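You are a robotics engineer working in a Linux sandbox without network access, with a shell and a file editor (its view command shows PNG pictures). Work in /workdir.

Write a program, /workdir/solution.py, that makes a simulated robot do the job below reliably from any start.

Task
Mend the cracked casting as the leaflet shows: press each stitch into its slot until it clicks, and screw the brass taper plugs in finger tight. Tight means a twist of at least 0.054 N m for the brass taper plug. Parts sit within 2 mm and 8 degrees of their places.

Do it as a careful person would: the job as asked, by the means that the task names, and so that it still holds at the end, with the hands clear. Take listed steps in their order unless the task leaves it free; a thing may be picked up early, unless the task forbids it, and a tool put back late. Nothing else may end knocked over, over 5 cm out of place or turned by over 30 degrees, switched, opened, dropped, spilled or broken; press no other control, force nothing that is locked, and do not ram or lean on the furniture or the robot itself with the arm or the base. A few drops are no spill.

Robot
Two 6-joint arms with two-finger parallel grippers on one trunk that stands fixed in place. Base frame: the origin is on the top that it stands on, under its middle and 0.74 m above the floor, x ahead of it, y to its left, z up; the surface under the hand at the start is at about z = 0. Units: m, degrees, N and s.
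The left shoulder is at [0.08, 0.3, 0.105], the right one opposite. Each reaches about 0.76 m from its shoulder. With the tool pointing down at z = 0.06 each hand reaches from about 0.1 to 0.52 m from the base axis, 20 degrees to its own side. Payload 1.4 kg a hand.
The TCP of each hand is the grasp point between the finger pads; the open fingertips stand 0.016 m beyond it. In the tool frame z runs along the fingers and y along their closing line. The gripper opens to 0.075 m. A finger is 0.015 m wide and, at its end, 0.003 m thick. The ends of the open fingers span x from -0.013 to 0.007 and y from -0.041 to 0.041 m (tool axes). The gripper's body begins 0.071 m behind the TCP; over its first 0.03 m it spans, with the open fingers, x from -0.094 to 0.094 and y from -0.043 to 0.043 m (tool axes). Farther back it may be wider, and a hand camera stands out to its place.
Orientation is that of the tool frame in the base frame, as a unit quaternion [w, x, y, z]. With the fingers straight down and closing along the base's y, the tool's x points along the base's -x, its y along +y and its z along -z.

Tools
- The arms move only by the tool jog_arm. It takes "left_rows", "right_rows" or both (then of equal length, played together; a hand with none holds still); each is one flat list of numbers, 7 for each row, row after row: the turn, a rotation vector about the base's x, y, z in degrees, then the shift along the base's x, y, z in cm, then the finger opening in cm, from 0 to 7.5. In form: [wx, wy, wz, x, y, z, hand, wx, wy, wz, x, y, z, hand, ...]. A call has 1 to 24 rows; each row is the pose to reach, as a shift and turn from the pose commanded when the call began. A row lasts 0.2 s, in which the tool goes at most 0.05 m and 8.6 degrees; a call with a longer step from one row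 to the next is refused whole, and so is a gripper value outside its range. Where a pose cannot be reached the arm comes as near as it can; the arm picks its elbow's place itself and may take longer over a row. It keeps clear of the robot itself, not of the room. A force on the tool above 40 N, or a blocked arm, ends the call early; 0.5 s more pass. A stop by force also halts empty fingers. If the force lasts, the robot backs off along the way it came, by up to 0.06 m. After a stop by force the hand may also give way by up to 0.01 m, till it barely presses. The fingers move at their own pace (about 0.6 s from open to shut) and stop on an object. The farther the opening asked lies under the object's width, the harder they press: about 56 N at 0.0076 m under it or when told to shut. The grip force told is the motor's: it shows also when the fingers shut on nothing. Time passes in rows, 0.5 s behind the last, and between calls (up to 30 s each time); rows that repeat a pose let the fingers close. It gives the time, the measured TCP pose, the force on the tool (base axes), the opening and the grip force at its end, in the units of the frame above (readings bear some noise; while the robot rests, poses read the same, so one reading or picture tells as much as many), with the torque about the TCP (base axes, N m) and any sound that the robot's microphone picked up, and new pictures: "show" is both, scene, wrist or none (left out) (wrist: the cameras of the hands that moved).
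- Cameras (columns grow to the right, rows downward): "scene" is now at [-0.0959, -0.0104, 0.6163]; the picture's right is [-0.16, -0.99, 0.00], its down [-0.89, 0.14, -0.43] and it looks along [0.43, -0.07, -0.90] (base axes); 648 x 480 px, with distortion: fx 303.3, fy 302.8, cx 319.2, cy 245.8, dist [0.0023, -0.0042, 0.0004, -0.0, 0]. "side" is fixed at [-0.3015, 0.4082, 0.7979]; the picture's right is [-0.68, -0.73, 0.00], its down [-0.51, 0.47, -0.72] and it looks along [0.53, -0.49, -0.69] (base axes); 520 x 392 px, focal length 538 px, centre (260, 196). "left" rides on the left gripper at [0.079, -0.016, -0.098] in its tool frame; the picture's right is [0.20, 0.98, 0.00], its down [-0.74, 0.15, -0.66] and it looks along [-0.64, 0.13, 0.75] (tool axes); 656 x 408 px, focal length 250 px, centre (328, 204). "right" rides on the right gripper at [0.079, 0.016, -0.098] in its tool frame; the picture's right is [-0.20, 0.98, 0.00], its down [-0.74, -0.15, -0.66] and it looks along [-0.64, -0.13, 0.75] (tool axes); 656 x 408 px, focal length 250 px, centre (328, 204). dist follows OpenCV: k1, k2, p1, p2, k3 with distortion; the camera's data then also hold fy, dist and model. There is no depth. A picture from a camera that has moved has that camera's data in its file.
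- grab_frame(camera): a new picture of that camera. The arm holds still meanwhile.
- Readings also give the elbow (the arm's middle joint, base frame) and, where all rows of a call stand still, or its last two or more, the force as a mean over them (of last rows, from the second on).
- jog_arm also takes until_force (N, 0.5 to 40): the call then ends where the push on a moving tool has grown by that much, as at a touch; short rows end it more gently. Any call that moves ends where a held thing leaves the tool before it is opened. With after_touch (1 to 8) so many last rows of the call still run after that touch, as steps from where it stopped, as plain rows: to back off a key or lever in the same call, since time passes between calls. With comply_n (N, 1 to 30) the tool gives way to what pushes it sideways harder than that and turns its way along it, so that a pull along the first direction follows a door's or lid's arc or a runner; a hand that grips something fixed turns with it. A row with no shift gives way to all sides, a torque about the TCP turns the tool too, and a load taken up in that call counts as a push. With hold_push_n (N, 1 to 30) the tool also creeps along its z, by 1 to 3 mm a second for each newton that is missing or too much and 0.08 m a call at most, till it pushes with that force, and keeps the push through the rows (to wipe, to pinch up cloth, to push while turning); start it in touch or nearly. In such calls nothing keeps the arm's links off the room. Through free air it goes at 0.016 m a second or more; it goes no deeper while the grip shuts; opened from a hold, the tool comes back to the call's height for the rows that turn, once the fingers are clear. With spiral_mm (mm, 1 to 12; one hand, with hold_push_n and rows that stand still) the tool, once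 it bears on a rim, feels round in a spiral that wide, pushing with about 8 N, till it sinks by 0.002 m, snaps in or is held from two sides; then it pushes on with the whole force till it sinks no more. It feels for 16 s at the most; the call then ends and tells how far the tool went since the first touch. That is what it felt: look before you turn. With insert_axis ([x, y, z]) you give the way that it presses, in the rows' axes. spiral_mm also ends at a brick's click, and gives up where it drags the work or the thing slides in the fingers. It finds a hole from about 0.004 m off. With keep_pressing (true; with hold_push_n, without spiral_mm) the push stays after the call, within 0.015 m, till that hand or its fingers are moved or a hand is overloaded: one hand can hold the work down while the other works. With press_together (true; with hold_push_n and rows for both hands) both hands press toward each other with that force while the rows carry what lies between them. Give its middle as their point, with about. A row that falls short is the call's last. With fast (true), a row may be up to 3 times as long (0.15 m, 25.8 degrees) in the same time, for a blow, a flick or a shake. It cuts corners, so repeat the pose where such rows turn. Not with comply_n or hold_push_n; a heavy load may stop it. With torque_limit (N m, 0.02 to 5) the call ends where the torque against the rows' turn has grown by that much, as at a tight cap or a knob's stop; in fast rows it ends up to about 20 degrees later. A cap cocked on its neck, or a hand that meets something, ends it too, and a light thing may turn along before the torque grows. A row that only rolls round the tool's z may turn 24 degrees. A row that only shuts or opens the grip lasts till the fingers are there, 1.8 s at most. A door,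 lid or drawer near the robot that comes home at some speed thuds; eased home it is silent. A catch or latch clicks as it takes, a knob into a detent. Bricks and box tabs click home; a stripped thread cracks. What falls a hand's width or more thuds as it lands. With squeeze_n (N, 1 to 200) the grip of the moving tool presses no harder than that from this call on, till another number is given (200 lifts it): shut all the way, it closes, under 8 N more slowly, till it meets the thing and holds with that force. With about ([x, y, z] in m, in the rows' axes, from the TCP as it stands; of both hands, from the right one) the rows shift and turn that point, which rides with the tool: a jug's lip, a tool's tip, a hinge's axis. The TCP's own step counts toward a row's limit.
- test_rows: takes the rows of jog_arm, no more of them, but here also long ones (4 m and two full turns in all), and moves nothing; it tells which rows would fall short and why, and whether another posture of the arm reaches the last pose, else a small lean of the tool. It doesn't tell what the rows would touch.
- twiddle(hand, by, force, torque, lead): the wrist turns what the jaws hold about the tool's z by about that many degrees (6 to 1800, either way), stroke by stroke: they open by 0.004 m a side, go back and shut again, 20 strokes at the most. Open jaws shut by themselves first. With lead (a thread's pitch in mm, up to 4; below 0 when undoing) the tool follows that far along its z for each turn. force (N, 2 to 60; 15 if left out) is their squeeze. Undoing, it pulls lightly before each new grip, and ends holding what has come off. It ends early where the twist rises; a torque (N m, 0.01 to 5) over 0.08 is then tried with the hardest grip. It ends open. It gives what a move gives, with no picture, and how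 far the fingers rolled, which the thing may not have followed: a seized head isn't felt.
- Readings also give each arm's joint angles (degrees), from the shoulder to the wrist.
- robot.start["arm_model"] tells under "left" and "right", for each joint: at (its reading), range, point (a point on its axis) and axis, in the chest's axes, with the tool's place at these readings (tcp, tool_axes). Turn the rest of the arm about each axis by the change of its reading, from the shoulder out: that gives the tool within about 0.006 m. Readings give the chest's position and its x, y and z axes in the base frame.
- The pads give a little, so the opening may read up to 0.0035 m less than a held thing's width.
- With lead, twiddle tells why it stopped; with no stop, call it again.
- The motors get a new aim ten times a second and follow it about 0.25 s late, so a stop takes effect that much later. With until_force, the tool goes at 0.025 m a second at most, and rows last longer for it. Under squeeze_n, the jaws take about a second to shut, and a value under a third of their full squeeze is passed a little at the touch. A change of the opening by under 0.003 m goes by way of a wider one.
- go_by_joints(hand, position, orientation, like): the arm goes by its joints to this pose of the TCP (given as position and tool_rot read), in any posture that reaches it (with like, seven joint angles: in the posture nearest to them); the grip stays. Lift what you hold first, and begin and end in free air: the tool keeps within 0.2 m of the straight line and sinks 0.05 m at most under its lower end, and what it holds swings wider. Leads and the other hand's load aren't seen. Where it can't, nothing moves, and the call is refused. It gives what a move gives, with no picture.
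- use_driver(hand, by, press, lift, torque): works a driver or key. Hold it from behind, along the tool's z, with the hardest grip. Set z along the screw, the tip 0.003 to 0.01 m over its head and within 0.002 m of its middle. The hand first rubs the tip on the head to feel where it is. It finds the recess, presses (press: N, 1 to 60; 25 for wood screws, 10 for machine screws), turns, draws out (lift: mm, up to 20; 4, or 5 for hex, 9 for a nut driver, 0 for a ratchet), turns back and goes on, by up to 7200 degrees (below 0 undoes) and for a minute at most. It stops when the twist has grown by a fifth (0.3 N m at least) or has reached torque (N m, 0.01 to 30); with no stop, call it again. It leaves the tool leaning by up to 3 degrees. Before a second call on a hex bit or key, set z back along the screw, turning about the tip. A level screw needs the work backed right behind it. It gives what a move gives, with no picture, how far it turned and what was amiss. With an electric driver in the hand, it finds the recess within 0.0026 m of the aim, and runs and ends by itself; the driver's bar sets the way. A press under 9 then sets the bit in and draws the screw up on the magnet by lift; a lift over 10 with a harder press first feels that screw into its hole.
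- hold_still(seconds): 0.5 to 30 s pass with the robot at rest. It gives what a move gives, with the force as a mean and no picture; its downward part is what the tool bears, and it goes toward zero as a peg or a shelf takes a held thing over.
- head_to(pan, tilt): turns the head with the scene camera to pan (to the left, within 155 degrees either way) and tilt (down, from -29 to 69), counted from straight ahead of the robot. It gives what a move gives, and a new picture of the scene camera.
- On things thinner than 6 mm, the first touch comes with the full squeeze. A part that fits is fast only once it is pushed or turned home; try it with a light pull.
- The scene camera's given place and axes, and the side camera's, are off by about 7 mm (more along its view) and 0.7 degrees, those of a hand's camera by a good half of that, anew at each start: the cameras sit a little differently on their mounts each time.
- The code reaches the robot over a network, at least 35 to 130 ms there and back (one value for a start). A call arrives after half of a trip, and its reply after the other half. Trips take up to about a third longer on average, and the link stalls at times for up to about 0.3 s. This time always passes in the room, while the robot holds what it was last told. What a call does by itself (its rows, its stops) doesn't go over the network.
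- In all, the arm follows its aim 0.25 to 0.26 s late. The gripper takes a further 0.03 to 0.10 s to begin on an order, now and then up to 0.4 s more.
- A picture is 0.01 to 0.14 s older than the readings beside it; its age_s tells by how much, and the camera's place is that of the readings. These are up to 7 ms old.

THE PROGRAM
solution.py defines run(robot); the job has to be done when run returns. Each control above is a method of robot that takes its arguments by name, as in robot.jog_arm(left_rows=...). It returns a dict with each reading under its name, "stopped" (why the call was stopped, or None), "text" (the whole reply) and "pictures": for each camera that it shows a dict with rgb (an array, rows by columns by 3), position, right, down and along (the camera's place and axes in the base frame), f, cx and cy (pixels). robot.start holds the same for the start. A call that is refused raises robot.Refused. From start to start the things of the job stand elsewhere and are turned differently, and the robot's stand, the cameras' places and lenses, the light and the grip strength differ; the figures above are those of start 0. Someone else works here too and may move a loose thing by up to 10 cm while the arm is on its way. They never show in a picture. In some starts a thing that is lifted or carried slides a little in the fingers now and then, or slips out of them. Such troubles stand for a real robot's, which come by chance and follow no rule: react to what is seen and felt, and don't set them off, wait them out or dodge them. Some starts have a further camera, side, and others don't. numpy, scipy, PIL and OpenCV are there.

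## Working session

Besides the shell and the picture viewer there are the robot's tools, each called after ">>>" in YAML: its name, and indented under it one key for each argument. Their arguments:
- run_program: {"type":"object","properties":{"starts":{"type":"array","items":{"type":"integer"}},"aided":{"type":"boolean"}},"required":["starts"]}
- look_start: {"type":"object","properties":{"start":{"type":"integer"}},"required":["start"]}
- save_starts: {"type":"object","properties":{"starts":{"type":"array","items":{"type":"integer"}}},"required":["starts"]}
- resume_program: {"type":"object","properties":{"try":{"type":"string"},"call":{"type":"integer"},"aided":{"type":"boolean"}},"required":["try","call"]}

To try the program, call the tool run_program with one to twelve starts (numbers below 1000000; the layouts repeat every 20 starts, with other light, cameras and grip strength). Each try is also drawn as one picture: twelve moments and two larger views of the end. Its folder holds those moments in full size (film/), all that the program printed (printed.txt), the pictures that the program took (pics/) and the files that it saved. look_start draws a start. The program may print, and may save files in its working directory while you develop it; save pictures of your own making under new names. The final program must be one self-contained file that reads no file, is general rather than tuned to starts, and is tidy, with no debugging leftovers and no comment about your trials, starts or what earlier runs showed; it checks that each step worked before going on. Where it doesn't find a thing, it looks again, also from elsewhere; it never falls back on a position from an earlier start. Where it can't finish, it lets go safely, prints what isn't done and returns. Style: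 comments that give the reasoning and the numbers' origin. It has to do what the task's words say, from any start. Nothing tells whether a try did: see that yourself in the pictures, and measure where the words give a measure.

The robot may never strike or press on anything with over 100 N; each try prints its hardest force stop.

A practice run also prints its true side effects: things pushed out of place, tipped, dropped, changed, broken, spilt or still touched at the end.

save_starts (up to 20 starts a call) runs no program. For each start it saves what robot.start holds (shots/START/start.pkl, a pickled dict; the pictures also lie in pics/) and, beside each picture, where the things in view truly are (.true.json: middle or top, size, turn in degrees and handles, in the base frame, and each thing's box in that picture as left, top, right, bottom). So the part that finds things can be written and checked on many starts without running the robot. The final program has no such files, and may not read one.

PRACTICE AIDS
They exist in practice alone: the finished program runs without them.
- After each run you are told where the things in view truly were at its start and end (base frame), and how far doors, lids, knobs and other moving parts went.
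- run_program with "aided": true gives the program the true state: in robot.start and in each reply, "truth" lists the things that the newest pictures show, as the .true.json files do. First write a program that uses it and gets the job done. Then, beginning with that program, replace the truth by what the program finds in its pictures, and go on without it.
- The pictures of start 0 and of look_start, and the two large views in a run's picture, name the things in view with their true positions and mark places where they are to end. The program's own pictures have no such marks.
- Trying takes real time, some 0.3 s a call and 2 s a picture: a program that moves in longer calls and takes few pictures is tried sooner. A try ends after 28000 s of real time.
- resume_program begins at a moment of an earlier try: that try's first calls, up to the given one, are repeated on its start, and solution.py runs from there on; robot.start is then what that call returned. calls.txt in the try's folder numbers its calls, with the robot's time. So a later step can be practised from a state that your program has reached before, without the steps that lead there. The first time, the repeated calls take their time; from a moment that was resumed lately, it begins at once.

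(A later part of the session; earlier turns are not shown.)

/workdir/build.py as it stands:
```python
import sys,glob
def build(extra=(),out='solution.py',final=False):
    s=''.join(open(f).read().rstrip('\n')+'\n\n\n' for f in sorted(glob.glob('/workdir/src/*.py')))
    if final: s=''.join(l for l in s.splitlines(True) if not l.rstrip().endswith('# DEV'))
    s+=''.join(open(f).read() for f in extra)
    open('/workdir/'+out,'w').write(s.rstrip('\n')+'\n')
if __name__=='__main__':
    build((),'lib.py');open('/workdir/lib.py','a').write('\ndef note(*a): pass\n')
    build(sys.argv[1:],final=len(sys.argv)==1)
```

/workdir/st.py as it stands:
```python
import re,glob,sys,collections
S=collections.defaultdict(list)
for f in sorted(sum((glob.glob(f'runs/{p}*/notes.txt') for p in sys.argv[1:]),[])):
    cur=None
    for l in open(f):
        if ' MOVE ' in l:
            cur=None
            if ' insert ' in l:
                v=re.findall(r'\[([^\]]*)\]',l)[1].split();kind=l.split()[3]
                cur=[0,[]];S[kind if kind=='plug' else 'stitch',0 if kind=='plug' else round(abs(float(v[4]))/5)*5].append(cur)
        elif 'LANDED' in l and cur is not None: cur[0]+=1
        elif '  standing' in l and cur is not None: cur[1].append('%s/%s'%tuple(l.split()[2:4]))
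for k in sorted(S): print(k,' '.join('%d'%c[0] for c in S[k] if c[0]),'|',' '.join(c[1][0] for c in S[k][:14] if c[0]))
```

```bash
cd /workdir; python3 st.py 039 | cut -c1-130; grep -h ROCKED runs/039_*/notes.txt | cut -c1-80; grep -c "robot's body\|passed its limit" runs/039_*/notes.txt | tr '\n' ' '; echo; F='s/np.float64\(([0-9.]+)\)/\1/g; s/stopped in row ([0-9]+) \(([a-z]+) hand\): the force on the tool changed.*got/touch \1/; s/ +/ /g'; for r in 60 70; do echo == $r; grep -E "MOVE|TROUBLE|survey|gripped|put down|refind|WITHD|drag" runs/039_start$r/notes.txt | grep -B3 -A9 WITHD | sed -E "$F" | cut -c1-170; done; grep -h "pressed" runs/039_*/notes.txt | awk '{print $3}' | sort | uniq -c
```

```text
('plug', 0) 2 1 1 1 2 1 1 1 1 1 1 1 1 1 1 1 1 1 1 1 1 1 1 1 1 2 1 1 1 1 1 1 1 1 1 1 1 1 1 1 1 1 1 1 1 1 1 1 1 1 | 28/32 27/32 29/3
('stitch', 0) 1 1 2 1 1 1 1 1 1 1 1 1 1 1 1 2 2 1 1 1 1 1 1 1 1 1 1 1 1 1 1 | 67/67 31/31 18/18 54/55 17/19 46/48 45/45 21/21 18/1
('stitch', 15) 1 1 1 1 2 1 2 2 1 1 1 1 | 30/30 20/28 31/31 26/26 52/51 22/27 11/12 30/30 35/36 18/18 26/26 30/30
('stitch', 30) 2 1 1 1 1 1 1 | 17/18 41/42 15/15 42/41 43/47 35/39 13/15
  389 ROCKED [-0.   0.1 -6.4  0.4  0.  -0.3]
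  546 ROCKED [-0.2  0.2 -6.9 -0.2  0.1 -0.1]
  294 ROCKED [ 0.   0.5 -4.8 -0.1 -0.   0.4]
  404 ROCKED [ 0.2  0.5 -4.2 -0.4 -0.2  0.1]
runs/039_start60/notes.txt:0 runs/039_start62/notes.txt:0 runs/039_start63/notes.txt:0 runs/039_start64/notes.txt:0 runs/039_start70/notes.txt:0 runs/039_start72/notes.txt:0 runs/039_start73/notes.txt:0 runs/039_start74/notes.txt:0 runs/039_start76/notes.txt:0 runs/039_start78/notes.txt:0 
== 60
 271 gripped 8.8 | me [132.8 62.4 8.5] true [127. 45. 9.] y54 t0
 309 MOVE 2 medium right insert 2.0 [207.6 -25.6 25.3 0. 0. 156.6] [ 233.3 -149.7 49.3 0.1 -0. -0.3]
 326 refind medium ['0.96', '0.63', '0.83'] [-0.2 0. -0.1 -0. -0.1 0.2] | me [202.2 -23.3 8.4] true [197. -40. 9.] y-113 t0
 332 WITHDRAW the fingers met something on the way down [-0.5 0.6 2.7 -0. -0.2 -0. ]
 336 MOVE 2 medium right insert 2.0 [210.2 -26.7 26.3 20.5 -4.2 155.6] [ 230.2 -149.7 50.3 0. -15. -0.3]
 347 refind medium ['0.99', '0.95', '0.77'] [-0.1 -0.1 -0.2 0. -0. 0.2] | me [202.1 -23.4 8.3] true [197. -40. 9.] y-113 t0
 355 gripped 8.8 | me [202.1 -23.4 8.5] true [197. -39. 9.] y-112 t2
 400 MOVE 3 short right insert 8.0 [182.7 222.9 26.2 12.3 -28.3 46.1] [ 228.2 -191.6 50.2 -0. -30. -0.3]
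 409 refind short ['0.92', '0.89', '0.88'] [ 1.2 -1.4 0.6 -0. -0.1 0.1] | me [191.7 230. 9.1] true [184. 214. 9.] y-42 t0
 416 gripped 8.6 | me [191.7 230. 8.5] true [184. 215. 9.] y-42 t0
 462 MOVE 4 short left set down 8.0 [265.5 204.8 25.3 0. 0. -79.5] [ 345.9 47.6 25.3 -0. -0. -150. ]
 478 refind short ['0.95', '0.91', '0.40'] [ 2. -1. -1.1 0. -0.2 0.6] | me [266.6 208.4 7.4] true [259. 193. 9.] y-168 t0
 485 gripped 8.8 | me [266.6 208.4 8.5] true [259. 193. 9.] y-168 t0
== 70
 454 put down [ 1.1 -2.7 1.5 -0.1 -1.3 0.5] | me [391.1 127.1 8.5] true [405. 120. 9.] y89 t8
 457 MOVE 2 medium right insert 8.0 [379.5 127.1 26.3 -0. -30. -0.3] [ 207.6 -159.1 50.2 0.1 -30. 0.2]
 477 refind medium ['0.93', '0.54', '0.89'] [ 1.7 -0.9 -0.8 0.1 -0. 0.2] | me [392.8 126.2 7.7] true [406. 120. 9.] y90 t0
 484 WITHDRAW the fingers met something on the way down [-3.1 -2. -1.1 0.4 0. -0.2]
 487 MOVE 2 medium right insert 8.0 [391.7 126.2 26.2 -0. -30. -0.1] [ 218.1 -159. 50.2 0.1 -30. 0.2]
 493 refind medium ['0.97', '0.56', '0.61'] [-0.8 0.1 -0.5 0. -0. 0.1] | me [392. 126.3 8. ] true [406. 120. 9.] y90 t0
 503 gripped 9.0 | me [392. 126.3 8.5] true [408. 120. 13.] y90 t1
 538 MOVE 3 short right insert 8.0 [ 115.3 -157.7 25.3 -0. -0. 50.4] [ 214.6 -201.1 49.3 0.1 0. 0.2]
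 543 refind short ['0.92', '0.88', '0.88'] [ 0.1 -0.2 0.1 -0. -0. 0.5] | me [ 119.1 -153.5 8.6] true [ 134. -160. 9.] y-39 t0
 551 gripped 8.8 | me [ 119.1 -153.5 8.5] true [ 134. -160. 9.] y-39 t0
 584 MOVE 4 short right insert 8.0 [128.8 -15.4 25.3 -0. -0. 17. ] [ 238.2 -243. 49.2 0.1 0. 0.2]
 589 refind short ['0.88', '0.84', '0.33'] [ 0.5 -0.5 0.2 0. -0.1 0.3] | me [124.8 -17.4 8.7] true [140. -24. 9.] y-73 t0
 598 gripped 8.8 | me [124.8 -17.4 8.5] true [140. -24. 9.] y-73 t0
     50 14
```

View /workdir/runs/039_start70/film.png

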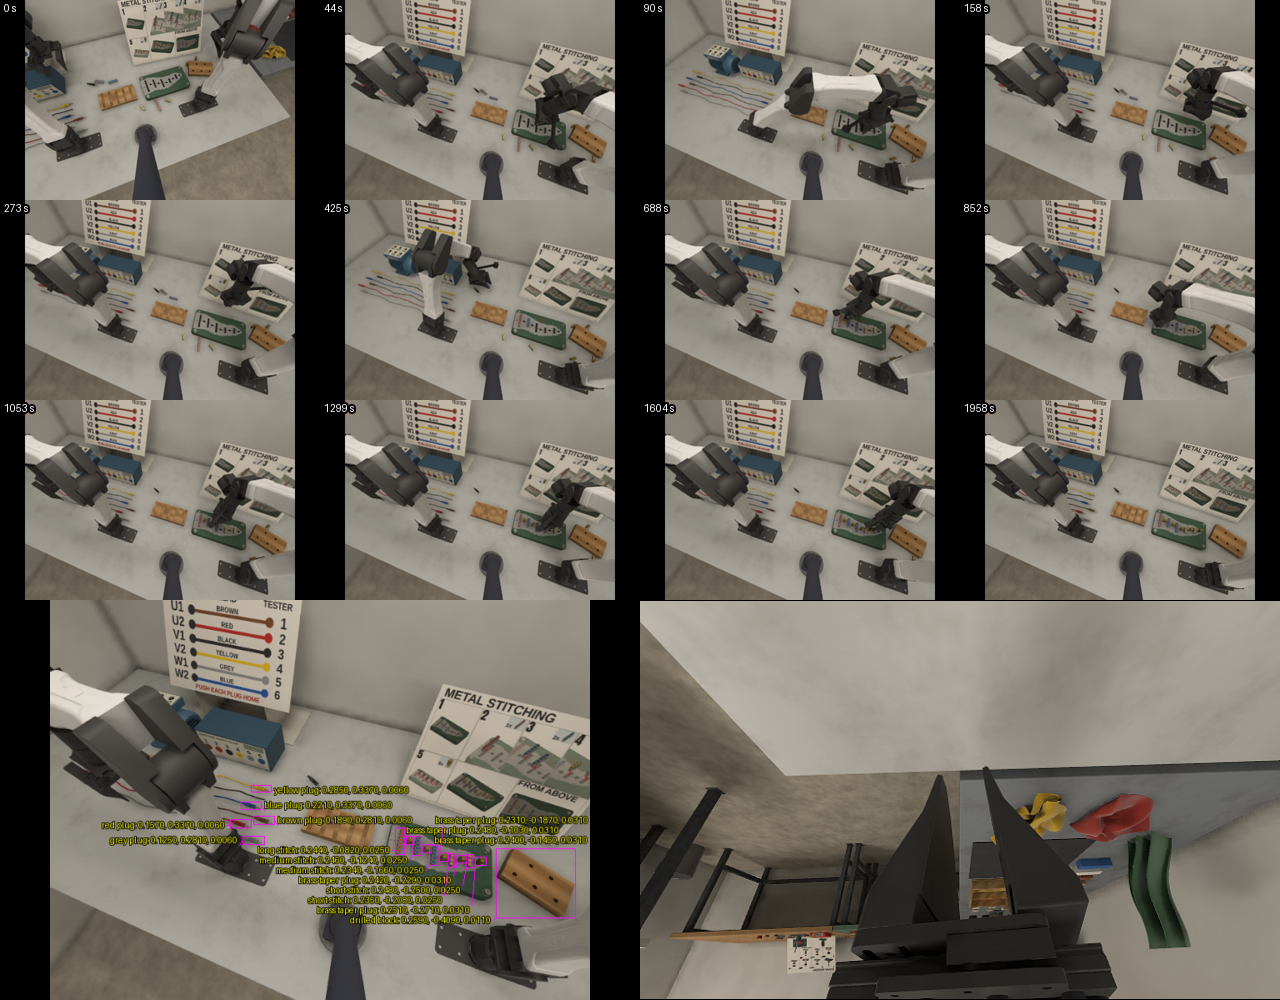

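```bash
cd /workdir; cp -r src src_old6; python3 build.py; grep -nE "note\(|DEV|true_of|open\(|pickle|truth\b|traceback" solution.py; python3 -c "import solution; print('imports')"; wc -l solution.py; md5sum solution.py; cp solution.py final_a.py; grep -hn "#" solution.py | grep -v "# ----" | sed -E 's/^[0-9]+:[^#]*#/#/' | cut -c1-130 | head -90
```

```text
238:    def learn(self, seen, truth, weight):
242:            miss, slope = slopes(lambda d: offset(self.tool(self.joints, errors + d) @ seen, truth), len(errors))
imports
2209 solution.py
50cfb4067285a487a2db98fb01db6880  solution.py
# Lengths and joint ranges are those of robot.start["arm_model"]; the left arm mirrors the right.
# in the tool frame
# the elbow is kept from straightening (at 14)
# Images are kept in 8 bits, to save memory. These tables give their levels as shares and as linear light.
# Hue range (degrees) and the saturation at which a pixel counts by half, after white balance.
# what is nearer to the lens than this is cut off
# Brass that mirrors wood takes on its hue, but more saturated; yellow plastic is bright as well.
# Bare steel is striped lighter and darker than what it lies on, but neither black nor coloured.
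# An edge is located in whatever does not vary beside it: brass has facets of any brightness,
# and the discs lie on grey steel of any brightness, so for them only the tint counts.
# px: the tone curve and sharpening make the bright side of an edge this much wider
# Neighbouring points share their errors, so each counts for about half.
# blur spills by a pixel
# Sizes are those of the kit, measured in close pictures. The casting's frame lies in the middle
# of its top, with x across the crack; slots and holes follow each other along it every 21 mm.
# a plug drops this deep into its hole
# the height of its foot when the taper binds, six turns later
# The leaflet's order: the long stitch, both medium, both short, and then the five plugs.
# A hex head, a thin neck and a tapered thread; chamfers take about 0.7 mm off each end.
# Straight edges of the right hand's fingers (mm, tool frame, shut): which finger, then both ends
# in such an order that the finger lies to the left in the picture. The left hand is the mirror image.
# the others are hidden under an opening of 50 mm
# A finger's cross-sections (mm): z, the x of its sloping back, and its thickness. Its front is flat.
# The body's lowest corners (motor, rail, camera) are where it meets a flat surface when tilted.
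# How far a joint's aim must lead it before friction lets it arrive.
# N: just above what the joints' friction feigns on a slow descent
# turned outwards, clear of the work and of the other arm
# a hand arrives and leaves this far above where it works
# After a touch the command lies on the rows' line, as far along as the tool got.
# where a part may be set down: x, y and the free radius
# grasps that did not work: the hand's name and the tool's pose
# parts that were not there when a hand came for them
# The body's points lie 20 mm apart, so they count as balls; so do the forearm's.
# The leaflet is an A3 sheet that leans back on a stand. Its three dark pictures (mm, from the
# middle of its lower edge: to the left and up the sheet) tell where it is.
# the drilled and the grooved one
# The heights at which a part's lowest point may rest over a block (in a drilled hole, in a groove,
# on top) and over the casting (in a hole or slot, on top).
# Scores: a part in plain view has more than SURE, and things that merely look alike less than FOUND.
# px: a stitch's discs make one patch
# seen this slantwise, the stripes can't be told
# the discs, now in shadow, tell little more than which way round the stitch lies
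# the spot of the pads that is laid on a part
# a stitch is let go this deep in its slot, while the fingertips still clear the casting
# The tool's pose and the closing axis are in the part's frame; `low` grasps reach down to the table.
# The hand's yaws at both ends of a clockwise stroke, and the one at which its camera looks across
# the crack, so that it sees a plug against bare casting.
# How far each finger stays off the part and off everything else, how deep its wedge may brush what
# stands beside the part, and how far the elbow stays from straight, where its friction makes the
# hand jerky: first with room to spare, then barely, and at last for a part that lies in a cranny.
# Close to its own base a hand must also roll away from it; closing then tips the part square.
# Over a neck the pads bear on two lobes, so that the stitch lines up with them.
# else its discs are hidden, or seen too flat
# above a plug that stands on a block or on the casting
# A held part's pose in the tool frame; it is `sure` once the part has been seen standing on the casting.
# N m: well above the 0.054 asked for, and below the 0.28 at which the pads roll over the hex
# N of squeeze
# N: a part that does not come out of the casting with this is stuck
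# from afar, its ends may have been confused
# An error in height is the hand's, for the part rests on something. A block beside the part
# is taken from the same picture, so that the gap between them is right.
# px, or about 1 mm
# until it has worked
# The fingers centre the part and turn it square to them, but leave it where it is along their width.
# at first, and whenever the part has slid in the fingers
# After three misses the pictures may be off too, so spiral outwards, to 2 mm at the last.
# it stands on one end, so it has tilted in the fingers
# not in its slot, so force is no use
# Going back by whole sixths of a turn keeps the pads on the flats of the hex. Against
# a tight plug they have twisted past the flats, by about 8 degrees.
# whatever has gone wrong, the hands must still be taken clear
```

>>> run_program:
  starts: [101,103,105,107,109,111,113,115,117,119]

```text
start 101: the program ran to its end; ended at 1591 s after 945 calls; force stops 0; side effects: none; picture: runs/040_start101/film.png
truly, at the start (base frame, m): long stitch middle [0.189, -0.167, 0.009], turned -147.0 degrees; brass taper plug middle [0.199, -0.314, 0.018], turned -104.0 degrees; medium stitch middle [0.186, -0.083, 0.009], turned -17.0 degrees; brass taper plug middle [0.17, -0.252, 0.018], turned -122.0 degrees; medium stitch middle [0.197, -0.007, 0.009], turned 62.0 degrees; brass taper plug middle [0.233, -0.581, 0.018], turned -159.0 degrees; short stitch middle [0.391, -0.038, 0.009], turned 160.0 degrees; brass taper plug middle [0.383, -0.139, 0.018], turned -117.0 degrees; short stitch middle [0.382, 0.014, 0.009], turned 92.0 degrees; brass taper plug middle [0.204, -0.472, 0.018], turned -175.0 degrees; leaflet middle [0.523, -0.308, 0.133],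 turned -87.0 degrees; yellow plug middle [0.335, 0.287, 0.006], turned 179.0 degrees; winding tester middle [0.46, 0.405, 0.055], turned -90.0 degrees; black plug middle [0.303, 0.231, 0.006], turned 179.0 degrees; blue plug middle [0.271, 0.287, 0.006], turned 179.0 degrees; brown plug middle [0.239, 0.231, 0.006], turned 179.0 degrees
truly, at the end (base frame, m): long stitch middle [0.294, -0.132, 0.025], turned 90.0 degrees; brass taper plug middle [0.29, -0.195, 0.031], turned -135.0 degrees; medium stitch middle [0.284, -0.216, 0.025], turned -90.0 degrees; brass taper plug middle [0.298, -0.153, 0.031], turned 163.0 degrees; medium stitch middle [0.296, -0.174, 0.025], turned -90.0 degrees; brass taper plug middle [0.301, -0.321, 0.031], turned 163.0 degrees; short stitch middle [0.285, -0.258, 0.025], turned 90.0 degrees; brass taper plug middle [0.292, -0.279, 0.031], turned 164.0 degrees; short stitch middle [0.298, -0.3, 0.025], turned 90.0 degrees; brass taper plug middle [0.281, -0.237, 0.031], turned 163.0 degrees; drilled block middle [0.29, -0.47, 0.011], turned -90.0 degrees; red plug middle [0.207, 0.287, 0.006], turned 179.0 degrees; blue plug middle [0.271, 0.287, 0.006], turned 179.0 degrees; grey plug middle [0.175, 0.231, 0.006], turned 179.0 degrees; brown plug middle [0.239, 0.231, 0.006], turned 179.0 degrees; yellow plug middle [0.335, 0.287, 0.006], turned 179.0 degrees
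Place 3: the right hand did not arrive (the held thing left the tool); trying again.
All five stitches clicked home, and all five plugs are tight.

start 103: the program ran to its end; ended at 1747 s after 1272 calls; force stops 0; side effects: none; picture: runs/040_start103/film.png
truly, at the start (base frame, m): long stitch middle [0.326, 0.274, 0.009], turned -130.0 degrees; brass taper plug middle [0.35, -0.195, 0.018], turned 178.0 degrees; medium stitch middle [0.139, 0.202, 0.009], turned 31.0 degrees; brass taper plug middle [0.124, -0.336, 0.018], turned 40.0 degrees; medium stitch middle [0.127, 0.114, 0.009], turned 8.0 degrees; brass taper plug middle [0.129, -0.123, 0.018], turned 42.0 degrees; short stitch middle [0.192, 0.064, 0.009], turned -86.0 degrees; brass taper plug middle [0.129, -0.011, 0.018], turned 56.0 degrees; short stitch middle [0.349, 0.181, 0.009], turned 80.0 degrees; brass taper plug middle [0.337, -0.319, 0.018], turned -68.0 degrees; drilled block middle [0.24, -0.32, 0.011], turned -90.0 degrees; black plug middle [0.253, 0.381, 0.006], turned 179.0 degrees; leaflet middle [0.529, -0.14, 0.133], turned -96.0 degrees; yellow plug middle [0.285, 0.437, 0.006], turned 179.0 degrees; grooved block middle [0.24, 0.18, 0.01], turned -90.0 degrees; brown plug middle [0.189, 0.381, 0.006], turned 179.0 degrees
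truly, at the end (base frame, m): long stitch middle [0.244, 0.018, 0.025], turned -90.0 degrees; brass taper plug middle [0.242, -0.129, 0.031], turned 165.0 degrees; medium stitch middle [0.234, -0.066, 0.025], turned -90.0 degrees; brass taper plug middle [0.251, -0.171, 0.031], turned -76.0 degrees; medium stitch middle [0.246, -0.024, 0.025], turned -90.0 degrees; brass taper plug middle [0.231, -0.087, 0.031], turned 45.0 degrees; short stitch middle [0.235, -0.108, 0.025], turned 90.0 degrees; brass taper plug middle [0.248, -0.003, 0.031], turned 43.0 degrees; short stitch middle [0.248, -0.15, 0.025], turned -90.0 degrees; brass taper plug middle [0.24, -0.045, 0.031], turned -77.0 degrees; blue plug middle [0.221, 0.437, 0.006], turned 179.0 degrees; grey plug middle [0.125, 0.381, 0.006], turned 179.0 degrees; brown plug middle [0.189, 0.381, 0.006], turned 179.0 degrees; yellow plug middle [0.285, 0.437, 0.006], turned 179.0 degrees; black plug middle [0.253, 0.381, 0.006], turned 179.0 degrees; yellow cloth middle [0.23, -0.766, 0.015], its own corners [[0.179, -0.763, 0.001], [0.183, -0.844, 0.001], [0.272, -0.78, 0.001], [0.232, -0.673, 0.001]], 25% lying open
All five stitches clicked home, and all five plugs are tight.

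start 105: the program ran to its end; ended at 1697 s after 1000 calls; force stops 0; side effects: none; picture: runs/040_start105/film.png
truly, at the start (base frame, m): long stitch middle [0.387, 0.125, 0.009], turned 158.0 degrees; brass taper plug middle [0.224, -0.433, 0.018], turned -104.0 degrees; medium stitch middle [0.176, 0.006, 0.025], turned -93.0 degrees; brass taper plug middle [0.349, -0.349, 0.018], turned -112.0 degrees; medium stitch middle [0.396, 0.043, 0.009], turned -168.0 degrees; brass taper plug middle [0.189, -0.411, 0.018], turned 72.0 degrees; short stitch middle [0.358, 0.189, 0.009], turned 123.0 degrees; brass taper plug middle [0.411, -0.187, 0.018], turned -48.0 degrees; short stitch middle [0.26, 0.22, 0.009], turned -36.0 degrees; brass taper plug middle [0.226, -0.554, 0.018], turned 126.0 degrees; yellow plug middle [0.335, 0.337, 0.006], turned 179.0 degrees; black plug middle [0.303, 0.281, 0.006], turned 179.0 degrees; blue plug middle [0.271, 0.337, 0.006], turned 179.0 degrees; winding tester middle [0.46, 0.455, 0.055], turned -90.0 degrees; brown plug middle [0.239, 0.281, 0.006], turned 179.0 degrees; drilled block middle [0.29, -0.42, 0.011], turned -90.0 degrees
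truly, at the end (base frame, m): long stitch middle [0.294, -0.082, 0.025], turned 90.0 degrees; brass taper plug middle [0.292, -0.229, 0.031], turned -17.0 degrees; medium stitch middle [0.284, -0.166, 0.025], turned 90.0 degrees; brass taper plug middle [0.301, -0.271, 0.031], turned -136.0 degrees; medium stitch middle [0.296, -0.124, 0.025], turned -90.0 degrees; brass taper plug middle [0.29, -0.145, 0.031], turned 104.0 degrees; short stitch middle [0.285, -0.208, 0.025], turned 90.0 degrees; brass taper plug middle [0.298, -0.103, 0.031], turned -136.0 degrees; short stitch middle [0.298, -0.25, 0.025], turned -90.0 degrees; brass taper plug middle [0.281, -0.187, 0.031], turned 103.0 degrees; drilled block middle [0.29, -0.42, 0.011], turned -90.0 degrees; red plug middle [0.207, 0.337, 0.006], turned 179.0 degrees; blue plug middle [0.271, 0.337, 0.006], turned 179.0 degrees; grey plug middle [0.175, 0.281, 0.006], turned 179.0 degrees; brown plug middle [0.239, 0.281, 0.006], turned 179.0 degrees; yellow plug middle [0.335, 0.337, 0.006], turned 179.0 degrees
All five stitches clicked home, and all five plugs are tight.

start 107: the program ran to its end; ended at 1647 s after 943 calls; force stops 0; side effects: none; picture: runs/040_start107/film.png
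truly, at the start (base frame, m): long stitch middle [0.315, 0.21, 0.009], turned -148.0 degrees; brass taper plug middle [0.393, -0.2, 0.018], turned 12.0 degrees; medium stitch middle [0.212, 0.119, 0.009], turned -39.0 degrees; brass taper plug middle [0.256, -0.526, 0.018], turned -21.0 degrees; medium stitch middle [0.186, -0.134, 0.009], turned -125.0 degrees; brass taper plug middle [0.375, -0.505, 0.018], turned -72.0 degrees; short stitch middle [0.403, -0.112, 0.009], turned -66.0 degrees; brass taper plug middle [0.384, -0.264, 0.018], turned 28.0 degrees; short stitch middle [0.182, -0.033, 0.009], turned 179.0 degrees; brass taper plug middle [0.327, -0.462, 0.018], turned -138.0 degrees; yellow plug middle [0.335, 0.337, 0.006], turned 179.0 degrees; black plug middle [0.303, 0.281, 0.006], turned 179.0 degrees; drilled block middle [0.302, -0.388, 0.011], turned -114.0 degrees; blue plug middle [0.271, 0.337, 0.006], turned 179.0 degrees; winding tester middle [0.46, 0.455, 0.055], turned -90.0 degrees; brown plug middle [0.239, 0.281, 0.006], turned 179.0 degrees
truly, at the end (base frame, m): long stitch middle [0.294, -0.082, 0.025], turned 90.0 degrees; brass taper plug middle [0.29, -0.145, 0.031], turned 44.0 degrees; medium stitch middle [0.284, -0.166, 0.025], turned -90.0 degrees; brass taper plug middle [0.292, -0.229, 0.031], turned -77.0 degrees; medium stitch middle [0.296, -0.124, 0.025], turned 89.0 degrees; brass taper plug middle [0.281, -0.187, 0.031], turned -77.0 degrees; short stitch middle [0.285, -0.208, 0.025], turned -91.0 degrees; brass taper plug middle [0.298, -0.103, 0.031], turned -17.0 degrees; short stitch middle [0.298, -0.25, 0.025], turned 90.0 degrees; brass taper plug middle [0.301, -0.271, 0.031], turned -127.0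 degrees; red plug middle [0.207, 0.337, 0.006], turned 179.0 degrees; drilled block middle [0.302, -0.388, 0.011], turned -114.0 degrees; blue plug middle [0.271, 0.337, 0.006], turned 179.0 degrees; grey plug middle [0.175, 0.281, 0.006], turned 179.0 degrees; brown plug middle [0.239, 0.281, 0.006], turned 179.0 degrees; yellow plug middle [0.335, 0.337, 0.006], turned 179.0 degrees
All five stitches clicked home, and all five plugs are tight.

start 109: the program ran to its end; ended at 1630 s after 972 calls; force stops 0; side effects: none; picture: runs/040_start109/film.png
truly, at the start (base frame, m): long stitch middle [0.199, 0.005, 0.009], turned -137.0 degrees; brass taper plug middle [0.383, -0.401, 0.018], turned 7.0 degrees; medium stitch middle [0.177, -0.085, 0.009], turned 146.0 degrees; brass taper plug middle [0.192, -0.533, 0.018], turned -99.0 degrees; medium stitch middle [0.361, 0.093, 0.009], turned -112.0 degrees; brass taper plug middle [0.354, -0.6, 0.018], turned 169.0 degrees; short stitch middle [0.384, -0.07, 0.009], turned -11.0 degrees; brass taper plug middle [0.229, -0.56, 0.018], turned 108.0 degrees; short stitch middle [0.391, -0.21, 0.009], turned 28.0 degrees; brass taper plug middle [0.359, -0.445, 0.018], turned -111.0 degrees; winding tester middle [0.46, 0.355, 0.055], turned -90.0 degrees; yellow plug middle [0.335, 0.237, 0.006], turned 179.0 degrees; leaflet middle [0.549, -0.194, 0.133], turned -93.0 degrees; blue plug middle [0.271, 0.237, 0.006], turned 179.0 degrees; black plug middle [0.303, 0.181, 0.006], turned 179.0 degrees; brown plug middle [0.239, 0.181, 0.006], turned 179.0 degrees
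truly, at the end (base frame, m): long stitch middle [0.294, -0.182, 0.025], turned 90.0 degrees; brass taper plug middle [0.281, -0.287, 0.031], turned -17.0 degrees; medium stitch middle [0.284, -0.266, 0.025], turned 90.0 degrees; brass taper plug middle [0.292, -0.329, 0.031], turned -136.0 degrees; medium stitch middle [0.296, -0.224, 0.025], turned 90.0 degrees; brass taper plug middle [0.301, -0.371, 0.031], turned -180.0 degrees; short stitch middle [0.298, -0.35, 0.025], turned -90.0 degrees; brass taper plug middle [0.298, -0.203, 0.031], turned 106.0 degrees; short stitch middle [0.285, -0.308, 0.025], turned -90.0 degrees; brass taper plug middle [0.29, -0.245, 0.031], turned -136.0 degrees; drilled block middle [0.29, -0.52, 0.011], turned -90.0 degrees; red plug middle [0.207, 0.237, 0.006], turned 179.0 degrees; electric motor middle [0.435, 0.62, 0.073], turned -90.0 degrees; blue plug middle [0.271, 0.237, 0.006], turned 179.0 degrees; grey plug middle [0.175, 0.181, 0.006], turned 179.0 degrees; yellow plug middle [0.335, 0.237, 0.006], turned 179.0 degrees
Place 2: the medium part is not where it was; trying again.
All five stitches clicked home, and all five plugs are tight.

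start 111: the program ran to its end; ended at 1721 s after 1033 calls; force stops 0; side effects: none; picture: runs/040_start111/film.png
truly, at the start (base frame, m): long stitch middle [0.227, 0.13, 0.009], turned 138.0 degrees; brass taper plug middle [0.458, -0.033, 0.018], turned 104.0 degrees; medium stitch middle [0.354, 0.265, 0.009], turned -101.0 degrees; brass taper plug middle [0.453, -0.078, 0.018], turned -179.0 degrees; medium stitch middle [0.244, -0.004, 0.009], turned -4.0 degrees; brass taper plug middle [0.235, -0.276, 0.018], turned -50.0 degrees; short stitch middle [0.225, -0.228, 0.009], turned 58.0 degrees; brass taper plug middle [0.308, -0.274, 0.018], turned -31.0 degrees; short stitch middle [0.446, 0.079, 0.009], turned -16.0 degrees; brass taper plug middle [0.432, -0.34, 0.018], turned 50.0 degrees; black plug middle [0.353, 0.331, 0.006], turned 179.0 degrees; drilled block middle [0.34, -0.37, 0.011], turned -90.0 degrees; yellow plug middle [0.385, 0.387, 0.006], turned 179.0 degrees; brown plug middle [0.289, 0.331, 0.006], turned 179.0 degrees; blue plug middle [0.321, 0.387, 0.006], turned 179.0 degrees; grooved block middle [0.359, 0.16, 0.01], turned -82.0 degrees
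truly, at the end (base frame, m): long stitch middle [0.344, -0.032, 0.025], turned 90.0 degrees; brass taper plug middle [0.351, -0.221, 0.031], turned 104.0 degrees; medium stitch middle [0.334, -0.116, 0.025], turned 90.0 degrees; brass taper plug middle [0.331, -0.137, 0.031], turned 43.0 degrees; medium stitch middle [0.346, -0.074, 0.025], turned -89.0 degrees; brass taper plug middle [0.348, -0.053, 0.031], turned -16.0 degrees; short stitch middle [0.335, -0.158, 0.025], turned -91.0 degrees; brass taper plug middle [0.34, -0.095, 0.031], turned -77.0 degrees; short stitch middle [0.348, -0.2, 0.025], turned -90.0 degrees; brass taper plug middle [0.342, -0.179, 0.031], turned -17.0 degrees; red plug middle [0.257, 0.387, 0.006], turned 179.0 degrees; grey plug middle [0.225, 0.331, 0.006], turned 179.0 degrees; blue plug middle [0.321, 0.387, 0.006], turned 179.0 degrees; brown plug middle [0.289, 0.331, 0.006], turned 179.0 degrees; drilled block middle [0.34, -0.37, 0.011], turned -90.0 degrees; yellow plug middle [0.385, 0.387, 0.006], turned 179.0 degrees
All five stitches clicked home, and all five plugs are tight.

start 113: the program ran to its end; ended at 1699 s after 986 calls; force stops 0; side effects: none; picture: runs/040_start113/film.png
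truly, at the start (base frame, m): long stitch middle [0.438, -0.152, 0.009], turned -144.0 degrees; brass taper plug middle [0.252, -0.241, 0.018], turned 88.0 degrees; medium stitch middle [0.413, -0.038, 0.009], turned 18.0 degrees; brass taper plug middle [0.31, -0.37, 0.018], turned -141.0 degrees; medium stitch middle [0.303, 0.183, 0.009], turned 53.0 degrees; brass taper plug middle [0.455, -0.35, 0.018], turned 56.0 degrees; short stitch middle [0.264, -0.039, 0.009], turned 73.0 degrees; brass taper plug middle [0.388, -0.592, 0.018], turned -137.0 degrees; short stitch middle [0.221, -0.076, 0.009], turned -70.0 degrees; brass taper plug middle [0.244, -0.576, 0.018], turned 38.0 degrees; yellow plug middle [0.385, 0.287, 0.006], turned 179.0 degrees; black plug middle [0.353, 0.231, 0.006], turned 179.0 degrees; blue plug middle [0.321, 0.287, 0.006], turned 179.0 degrees; brown plug middle [0.291, 0.251, 0.006], turned -148.0 degrees; winding tester middle [0.51, 0.405, 0.055], turned -90.0 degrees; red plug middle [0.257, 0.287, 0.006], turned 179.0 degrees
truly, at the end (base frame, m): long stitch middle [0.344, -0.132, 0.025], turned 90.0 degrees; brass taper plug middle [0.348, -0.153, 0.031], turned 102.0 degrees; medium stitch middle [0.346, -0.174, 0.025], turned -90.0 degrees; brass taper plug middle [0.351, -0.321, 0.031], turned -138.0 degrees; medium stitch middle [0.334, -0.216, 0.025], turned -90.0 degrees; brass taper plug middle [0.331, -0.237, 0.031], turned -17.0 degrees; short stitch middle [0.348, -0.3, 0.025], turned -91.0 degrees; brass taper plug middle [0.342, -0.279, 0.031], turned 163.0 degrees; short stitch middle [0.335, -0.258, 0.025], turned -90.0 degrees; brass taper plug middle [0.34, -0.195, 0.031], turned 163.0 degrees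; red plug middle [0.257, 0.287, 0.006], turned 179.0 degrees; drilled block middle [0.402, -0.511, 0.011], turned -91.0 degrees; grey plug middle [0.225, 0.231, 0.006], turned 179.0 degrees; blue plug middle [0.321, 0.287, 0.006], turned 179.0 degrees; brown plug middle [0.291, 0.251, 0.006], turned -148.0 degrees; yellow plug middle [0.385, 0.287, 0.006], turned 179.0 degrees
All five stitches clicked home, and all five plugs are tight.

start 115: the program ran to its end; ended at 1576 s after 975 calls; force stops 0; side effects: none; picture: runs/040_start115/film.png
truly, at the start (base frame, m): long stitch middle [0.388, 0.146, 0.009], turned -67.0 degrees; brass taper plug middle [0.394, -0.325, 0.018], turned 18.0 degrees; medium stitch middle [0.397, -0.006, 0.009], turned -45.0 degrees; brass taper plug middle [0.371, -0.398, 0.018], turned 157.0 degrees; medium stitch middle [0.175, -0.05, 0.009], turned -17.0 degrees; brass taper plug middle [0.196, -0.27, 0.018], turned 157.0 degrees; short stitch middle [0.205, 0.219, 0.009], turned 45.0 degrees; brass taper plug middle [0.176, -0.229, 0.018], turned -113.0 degrees; short stitch middle [0.359, 0.09, 0.009], turned -47.0 degrees; brass taper plug middle [0.241, -0.531, 0.018], turned 114.0 degrees; yellow plug middle [0.335, 0.337, 0.006], turned 179.0 degrees; black plug middle [0.303, 0.281, 0.006], turned 179.0 degrees; blue plug middle [0.271, 0.337, 0.006], turned 179.0 degrees; winding tester middle [0.46, 0.455, 0.055], turned -90.0 degrees; leaflet middle [0.554, -0.186, 0.133], turned -97.0 degrees; brown plug middle [0.239, 0.281, 0.006], turned 179.0 degrees
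truly, at the end (base frame, m): long stitch middle [0.294, -0.082, 0.025], turned -90.0 degrees; brass taper plug middle [0.292, -0.229, 0.031], turned -78.0 degrees; medium stitch middle [0.296, -0.124, 0.025], turned -91.0 degrees; brass taper plug middle [0.281, -0.187, 0.031], turned 102.0 degrees; medium stitch middle [0.284, -0.166, 0.025], turned -90.0 degrees; brass taper plug middle [0.298, -0.103, 0.031], turned 103.0 degrees; short stitch middle [0.298, -0.25, 0.025], turned -91.0 degrees; brass taper plug middle [0.29, -0.145, 0.031], turned -77.0 degrees; short stitch middle [0.285, -0.208, 0.025], turned -90.0 degrees; brass taper plug middle [0.301, -0.271, 0.031], turned 103.0 degrees; drilled block middle [0.29, -0.42, 0.011], turned -90.0 degrees; red plug middle [0.207, 0.337, 0.006], turned 179.0 degrees; blue plug middle [0.271, 0.337, 0.006], turned 179.0 degrees; grey plug middle [0.175, 0.281, 0.006], turned 179.0 degrees; brown plug middle [0.239, 0.281, 0.006], turned 179.0 degrees; yellow plug middle [0.335, 0.337, 0.006], turned 179.0 degrees
All five stitches clicked home, and all five plugs are tight.

start 117: the program ran to its end; ended at 1711 s after 1657 calls; force stops 0; side effects: none; picture: runs/040_start117/film.png
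truly, at the start (base frame, m): long stitch middle [0.138, -0.221, 0.009], turned 176.0 degrees; brass taper plug middle [0.16, -0.485, 0.018], turned -118.0 degrees; medium stitch middle [0.127, -0.033, 0.009], turned 167.0 degrees; brass taper plug middle [0.152, -0.379, 0.018], turned 147.0 degrees; medium stitch middle [0.334, 0.049, 0.009], turned -171.0 degrees; brass taper plug middle [0.358, -0.298, 0.018], turned -56.0 degrees; short stitch middle [0.352, -0.073, 0.009], turned 5.0 degrees; brass taper plug middle [0.202, -0.366, 0.018], turned -155.0 degrees; short stitch middle [0.349, -0.173, 0.009], turned -103.0 degrees; brass taper plug middle [0.127, -0.42, 0.018], turned -74.0 degrees; winding tester middle [0.41, 0.405, 0.055], turned -90.0 degrees; drilled block middle [0.24, -0.47, 0.011], turned -90.0 degrees; yellow plug middle [0.285, 0.287, 0.006], turned 179.0 degrees; black plug middle [0.253, 0.231, 0.006], turned 179.0 degrees; blue plug middle [0.221, 0.287, 0.006], turned 179.0 degrees; brown plug middle [0.189, 0.231, 0.006], turned 179.0 degrees
truly, at the end (base frame, m): long stitch middle [0.244, -0.132, 0.025], turned 90.0 degrees; brass taper plug middle [0.231, -0.237, 0.031], turned -82.0 degrees; medium stitch middle [0.234, -0.216, 0.025], turned 90.0 degrees; brass taper plug middle [0.242, -0.279, 0.031], turned 99.0 degrees; medium stitch middle [0.246, -0.174, 0.025], turned 90.0 degrees; brass taper plug middle [0.24, -0.195, 0.031], turned -83.0 degrees; short stitch middle [0.235, -0.258, 0.025], turned -90.0 degrees; brass taper plug middle [0.251, -0.321, 0.031], turned 158.0 degrees; short stitch middle [0.248, -0.3, 0.025], turned -90.0 degrees; brass taper plug middle [0.248, -0.153, 0.031], turned -82.0 degrees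; drilled block middle [0.24, -0.47, 0.011], turned -90.0 degrees; red plug middle [0.157, 0.287, 0.006], turned 179.0 degrees; blue plug middle [0.221, 0.287, 0.006], turned 179.0 degrees; electric motor middle [0.385, 0.67, 0.073], turned -90.0 degrees; grey plug middle [0.125, 0.231, 0.006], turned 179.0 degrees; yellow plug middle [0.285, 0.287, 0.006], turned 179.0 degrees
All five stitches clicked home, and all five plugs are tight.

start 119: the program ran to its end; ended at 1756 s after 1324 calls; force stops 0; side effects: none; picture: runs/040_start119/film.png
truly, at the start (base frame, m): long stitch middle [0.125, -0.06, 0.009], turned -131.0 degrees; brass taper plug middle [0.362, -0.496, 0.018], turned -121.0 degrees; medium stitch middle [0.32, 0.082, 0.009], turned -121.0 degrees; brass taper plug middle [0.174, -0.62, 0.018], turned 111.0 degrees; medium stitch middle [0.254, 0.11, 0.009], turned -120.0 degrees; brass taper plug middle [0.354, -0.417, 0.018], turned 150.0 degrees; short stitch middle [0.119, -0.124, 0.009], turned 132.0 degrees; brass taper plug middle [0.13, -0.499, 0.018], turned 119.0 degrees; short stitch middle [0.154, 0.04, 0.009], turned 158.0 degrees; winding tester middle [0.41, 0.355, 0.055], turned -90.0 degrees; leaflet middle [0.529, -0.218, 0.133], turned -90.0 degrees; yellow plug middle [0.285, 0.237, 0.006], turned 179.0 degrees; wiring chart middle [0.584, 0.43, 0.198], turned -90.0 degrees; black plug middle [0.253, 0.181, 0.006], turned 179.0 degrees; blue plug middle [0.221, 0.237, 0.006], turned 179.0 degrees; brown plug middle [0.189, 0.181, 0.006], turned 179.0 degrees
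truly, at the end (base frame, m): long stitch middle [0.244, -0.182, 0.025], turned -90.0 degrees; brass taper plug middle [0.24, -0.245, 0.031], turned -140.0 degrees; medium stitch middle [0.246, -0.224, 0.025], turned 90.0 degrees; brass taper plug middle [0.251, -0.371, 0.031], turned 102.0 degrees; medium stitch middle [0.234, -0.266, 0.025], turned 90.0 degrees; brass taper plug middle [0.242, -0.329, 0.031], turned 162.0 degrees; short stitch middle [0.248, -0.35, 0.025], turned 90.0 degrees; brass taper plug middle [0.231, -0.287, 0.031], turned 101.0 degrees; short stitch middle [0.235, -0.308, 0.025], turned 90.0 degrees; brass taper plug middle [0.248, -0.203, 0.031], turned 162.0 degrees; drilled block middle [0.24, -0.52, 0.011], turned -90.0 degrees; electric motor middle [0.385, 0.62, 0.073], turned -90.0 degrees; red plug middle [0.157, 0.237, 0.006], turned 179.0 degrees; blue plug middle [0.221, 0.237, 0.006], turned 179.0 degrees; winding tester middle [0.41, 0.355, 0.055], turned -90.0 degrees; yellow plug middle [0.285, 0.237, 0.006], turned 179.0 degrees
All five stitches clicked home, and all five plugs are tight.
```

```bash
cd /workdir && md5sum solution.py final_a.py && wc -l solution.py && ls runs | tail -15
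```

```text
50cfb4067285a487a2db98fb01db6880  solution.py
50cfb4067285a487a2db98fb01db6880  final_a.py
2209 solution.py
039_start72
039_start73
039_start74
039_start76
039_start78
040_start101
040_start103
040_start105
040_start107
040_start109
040_start111
040_start113
040_start115
040_start117
040_start119
```

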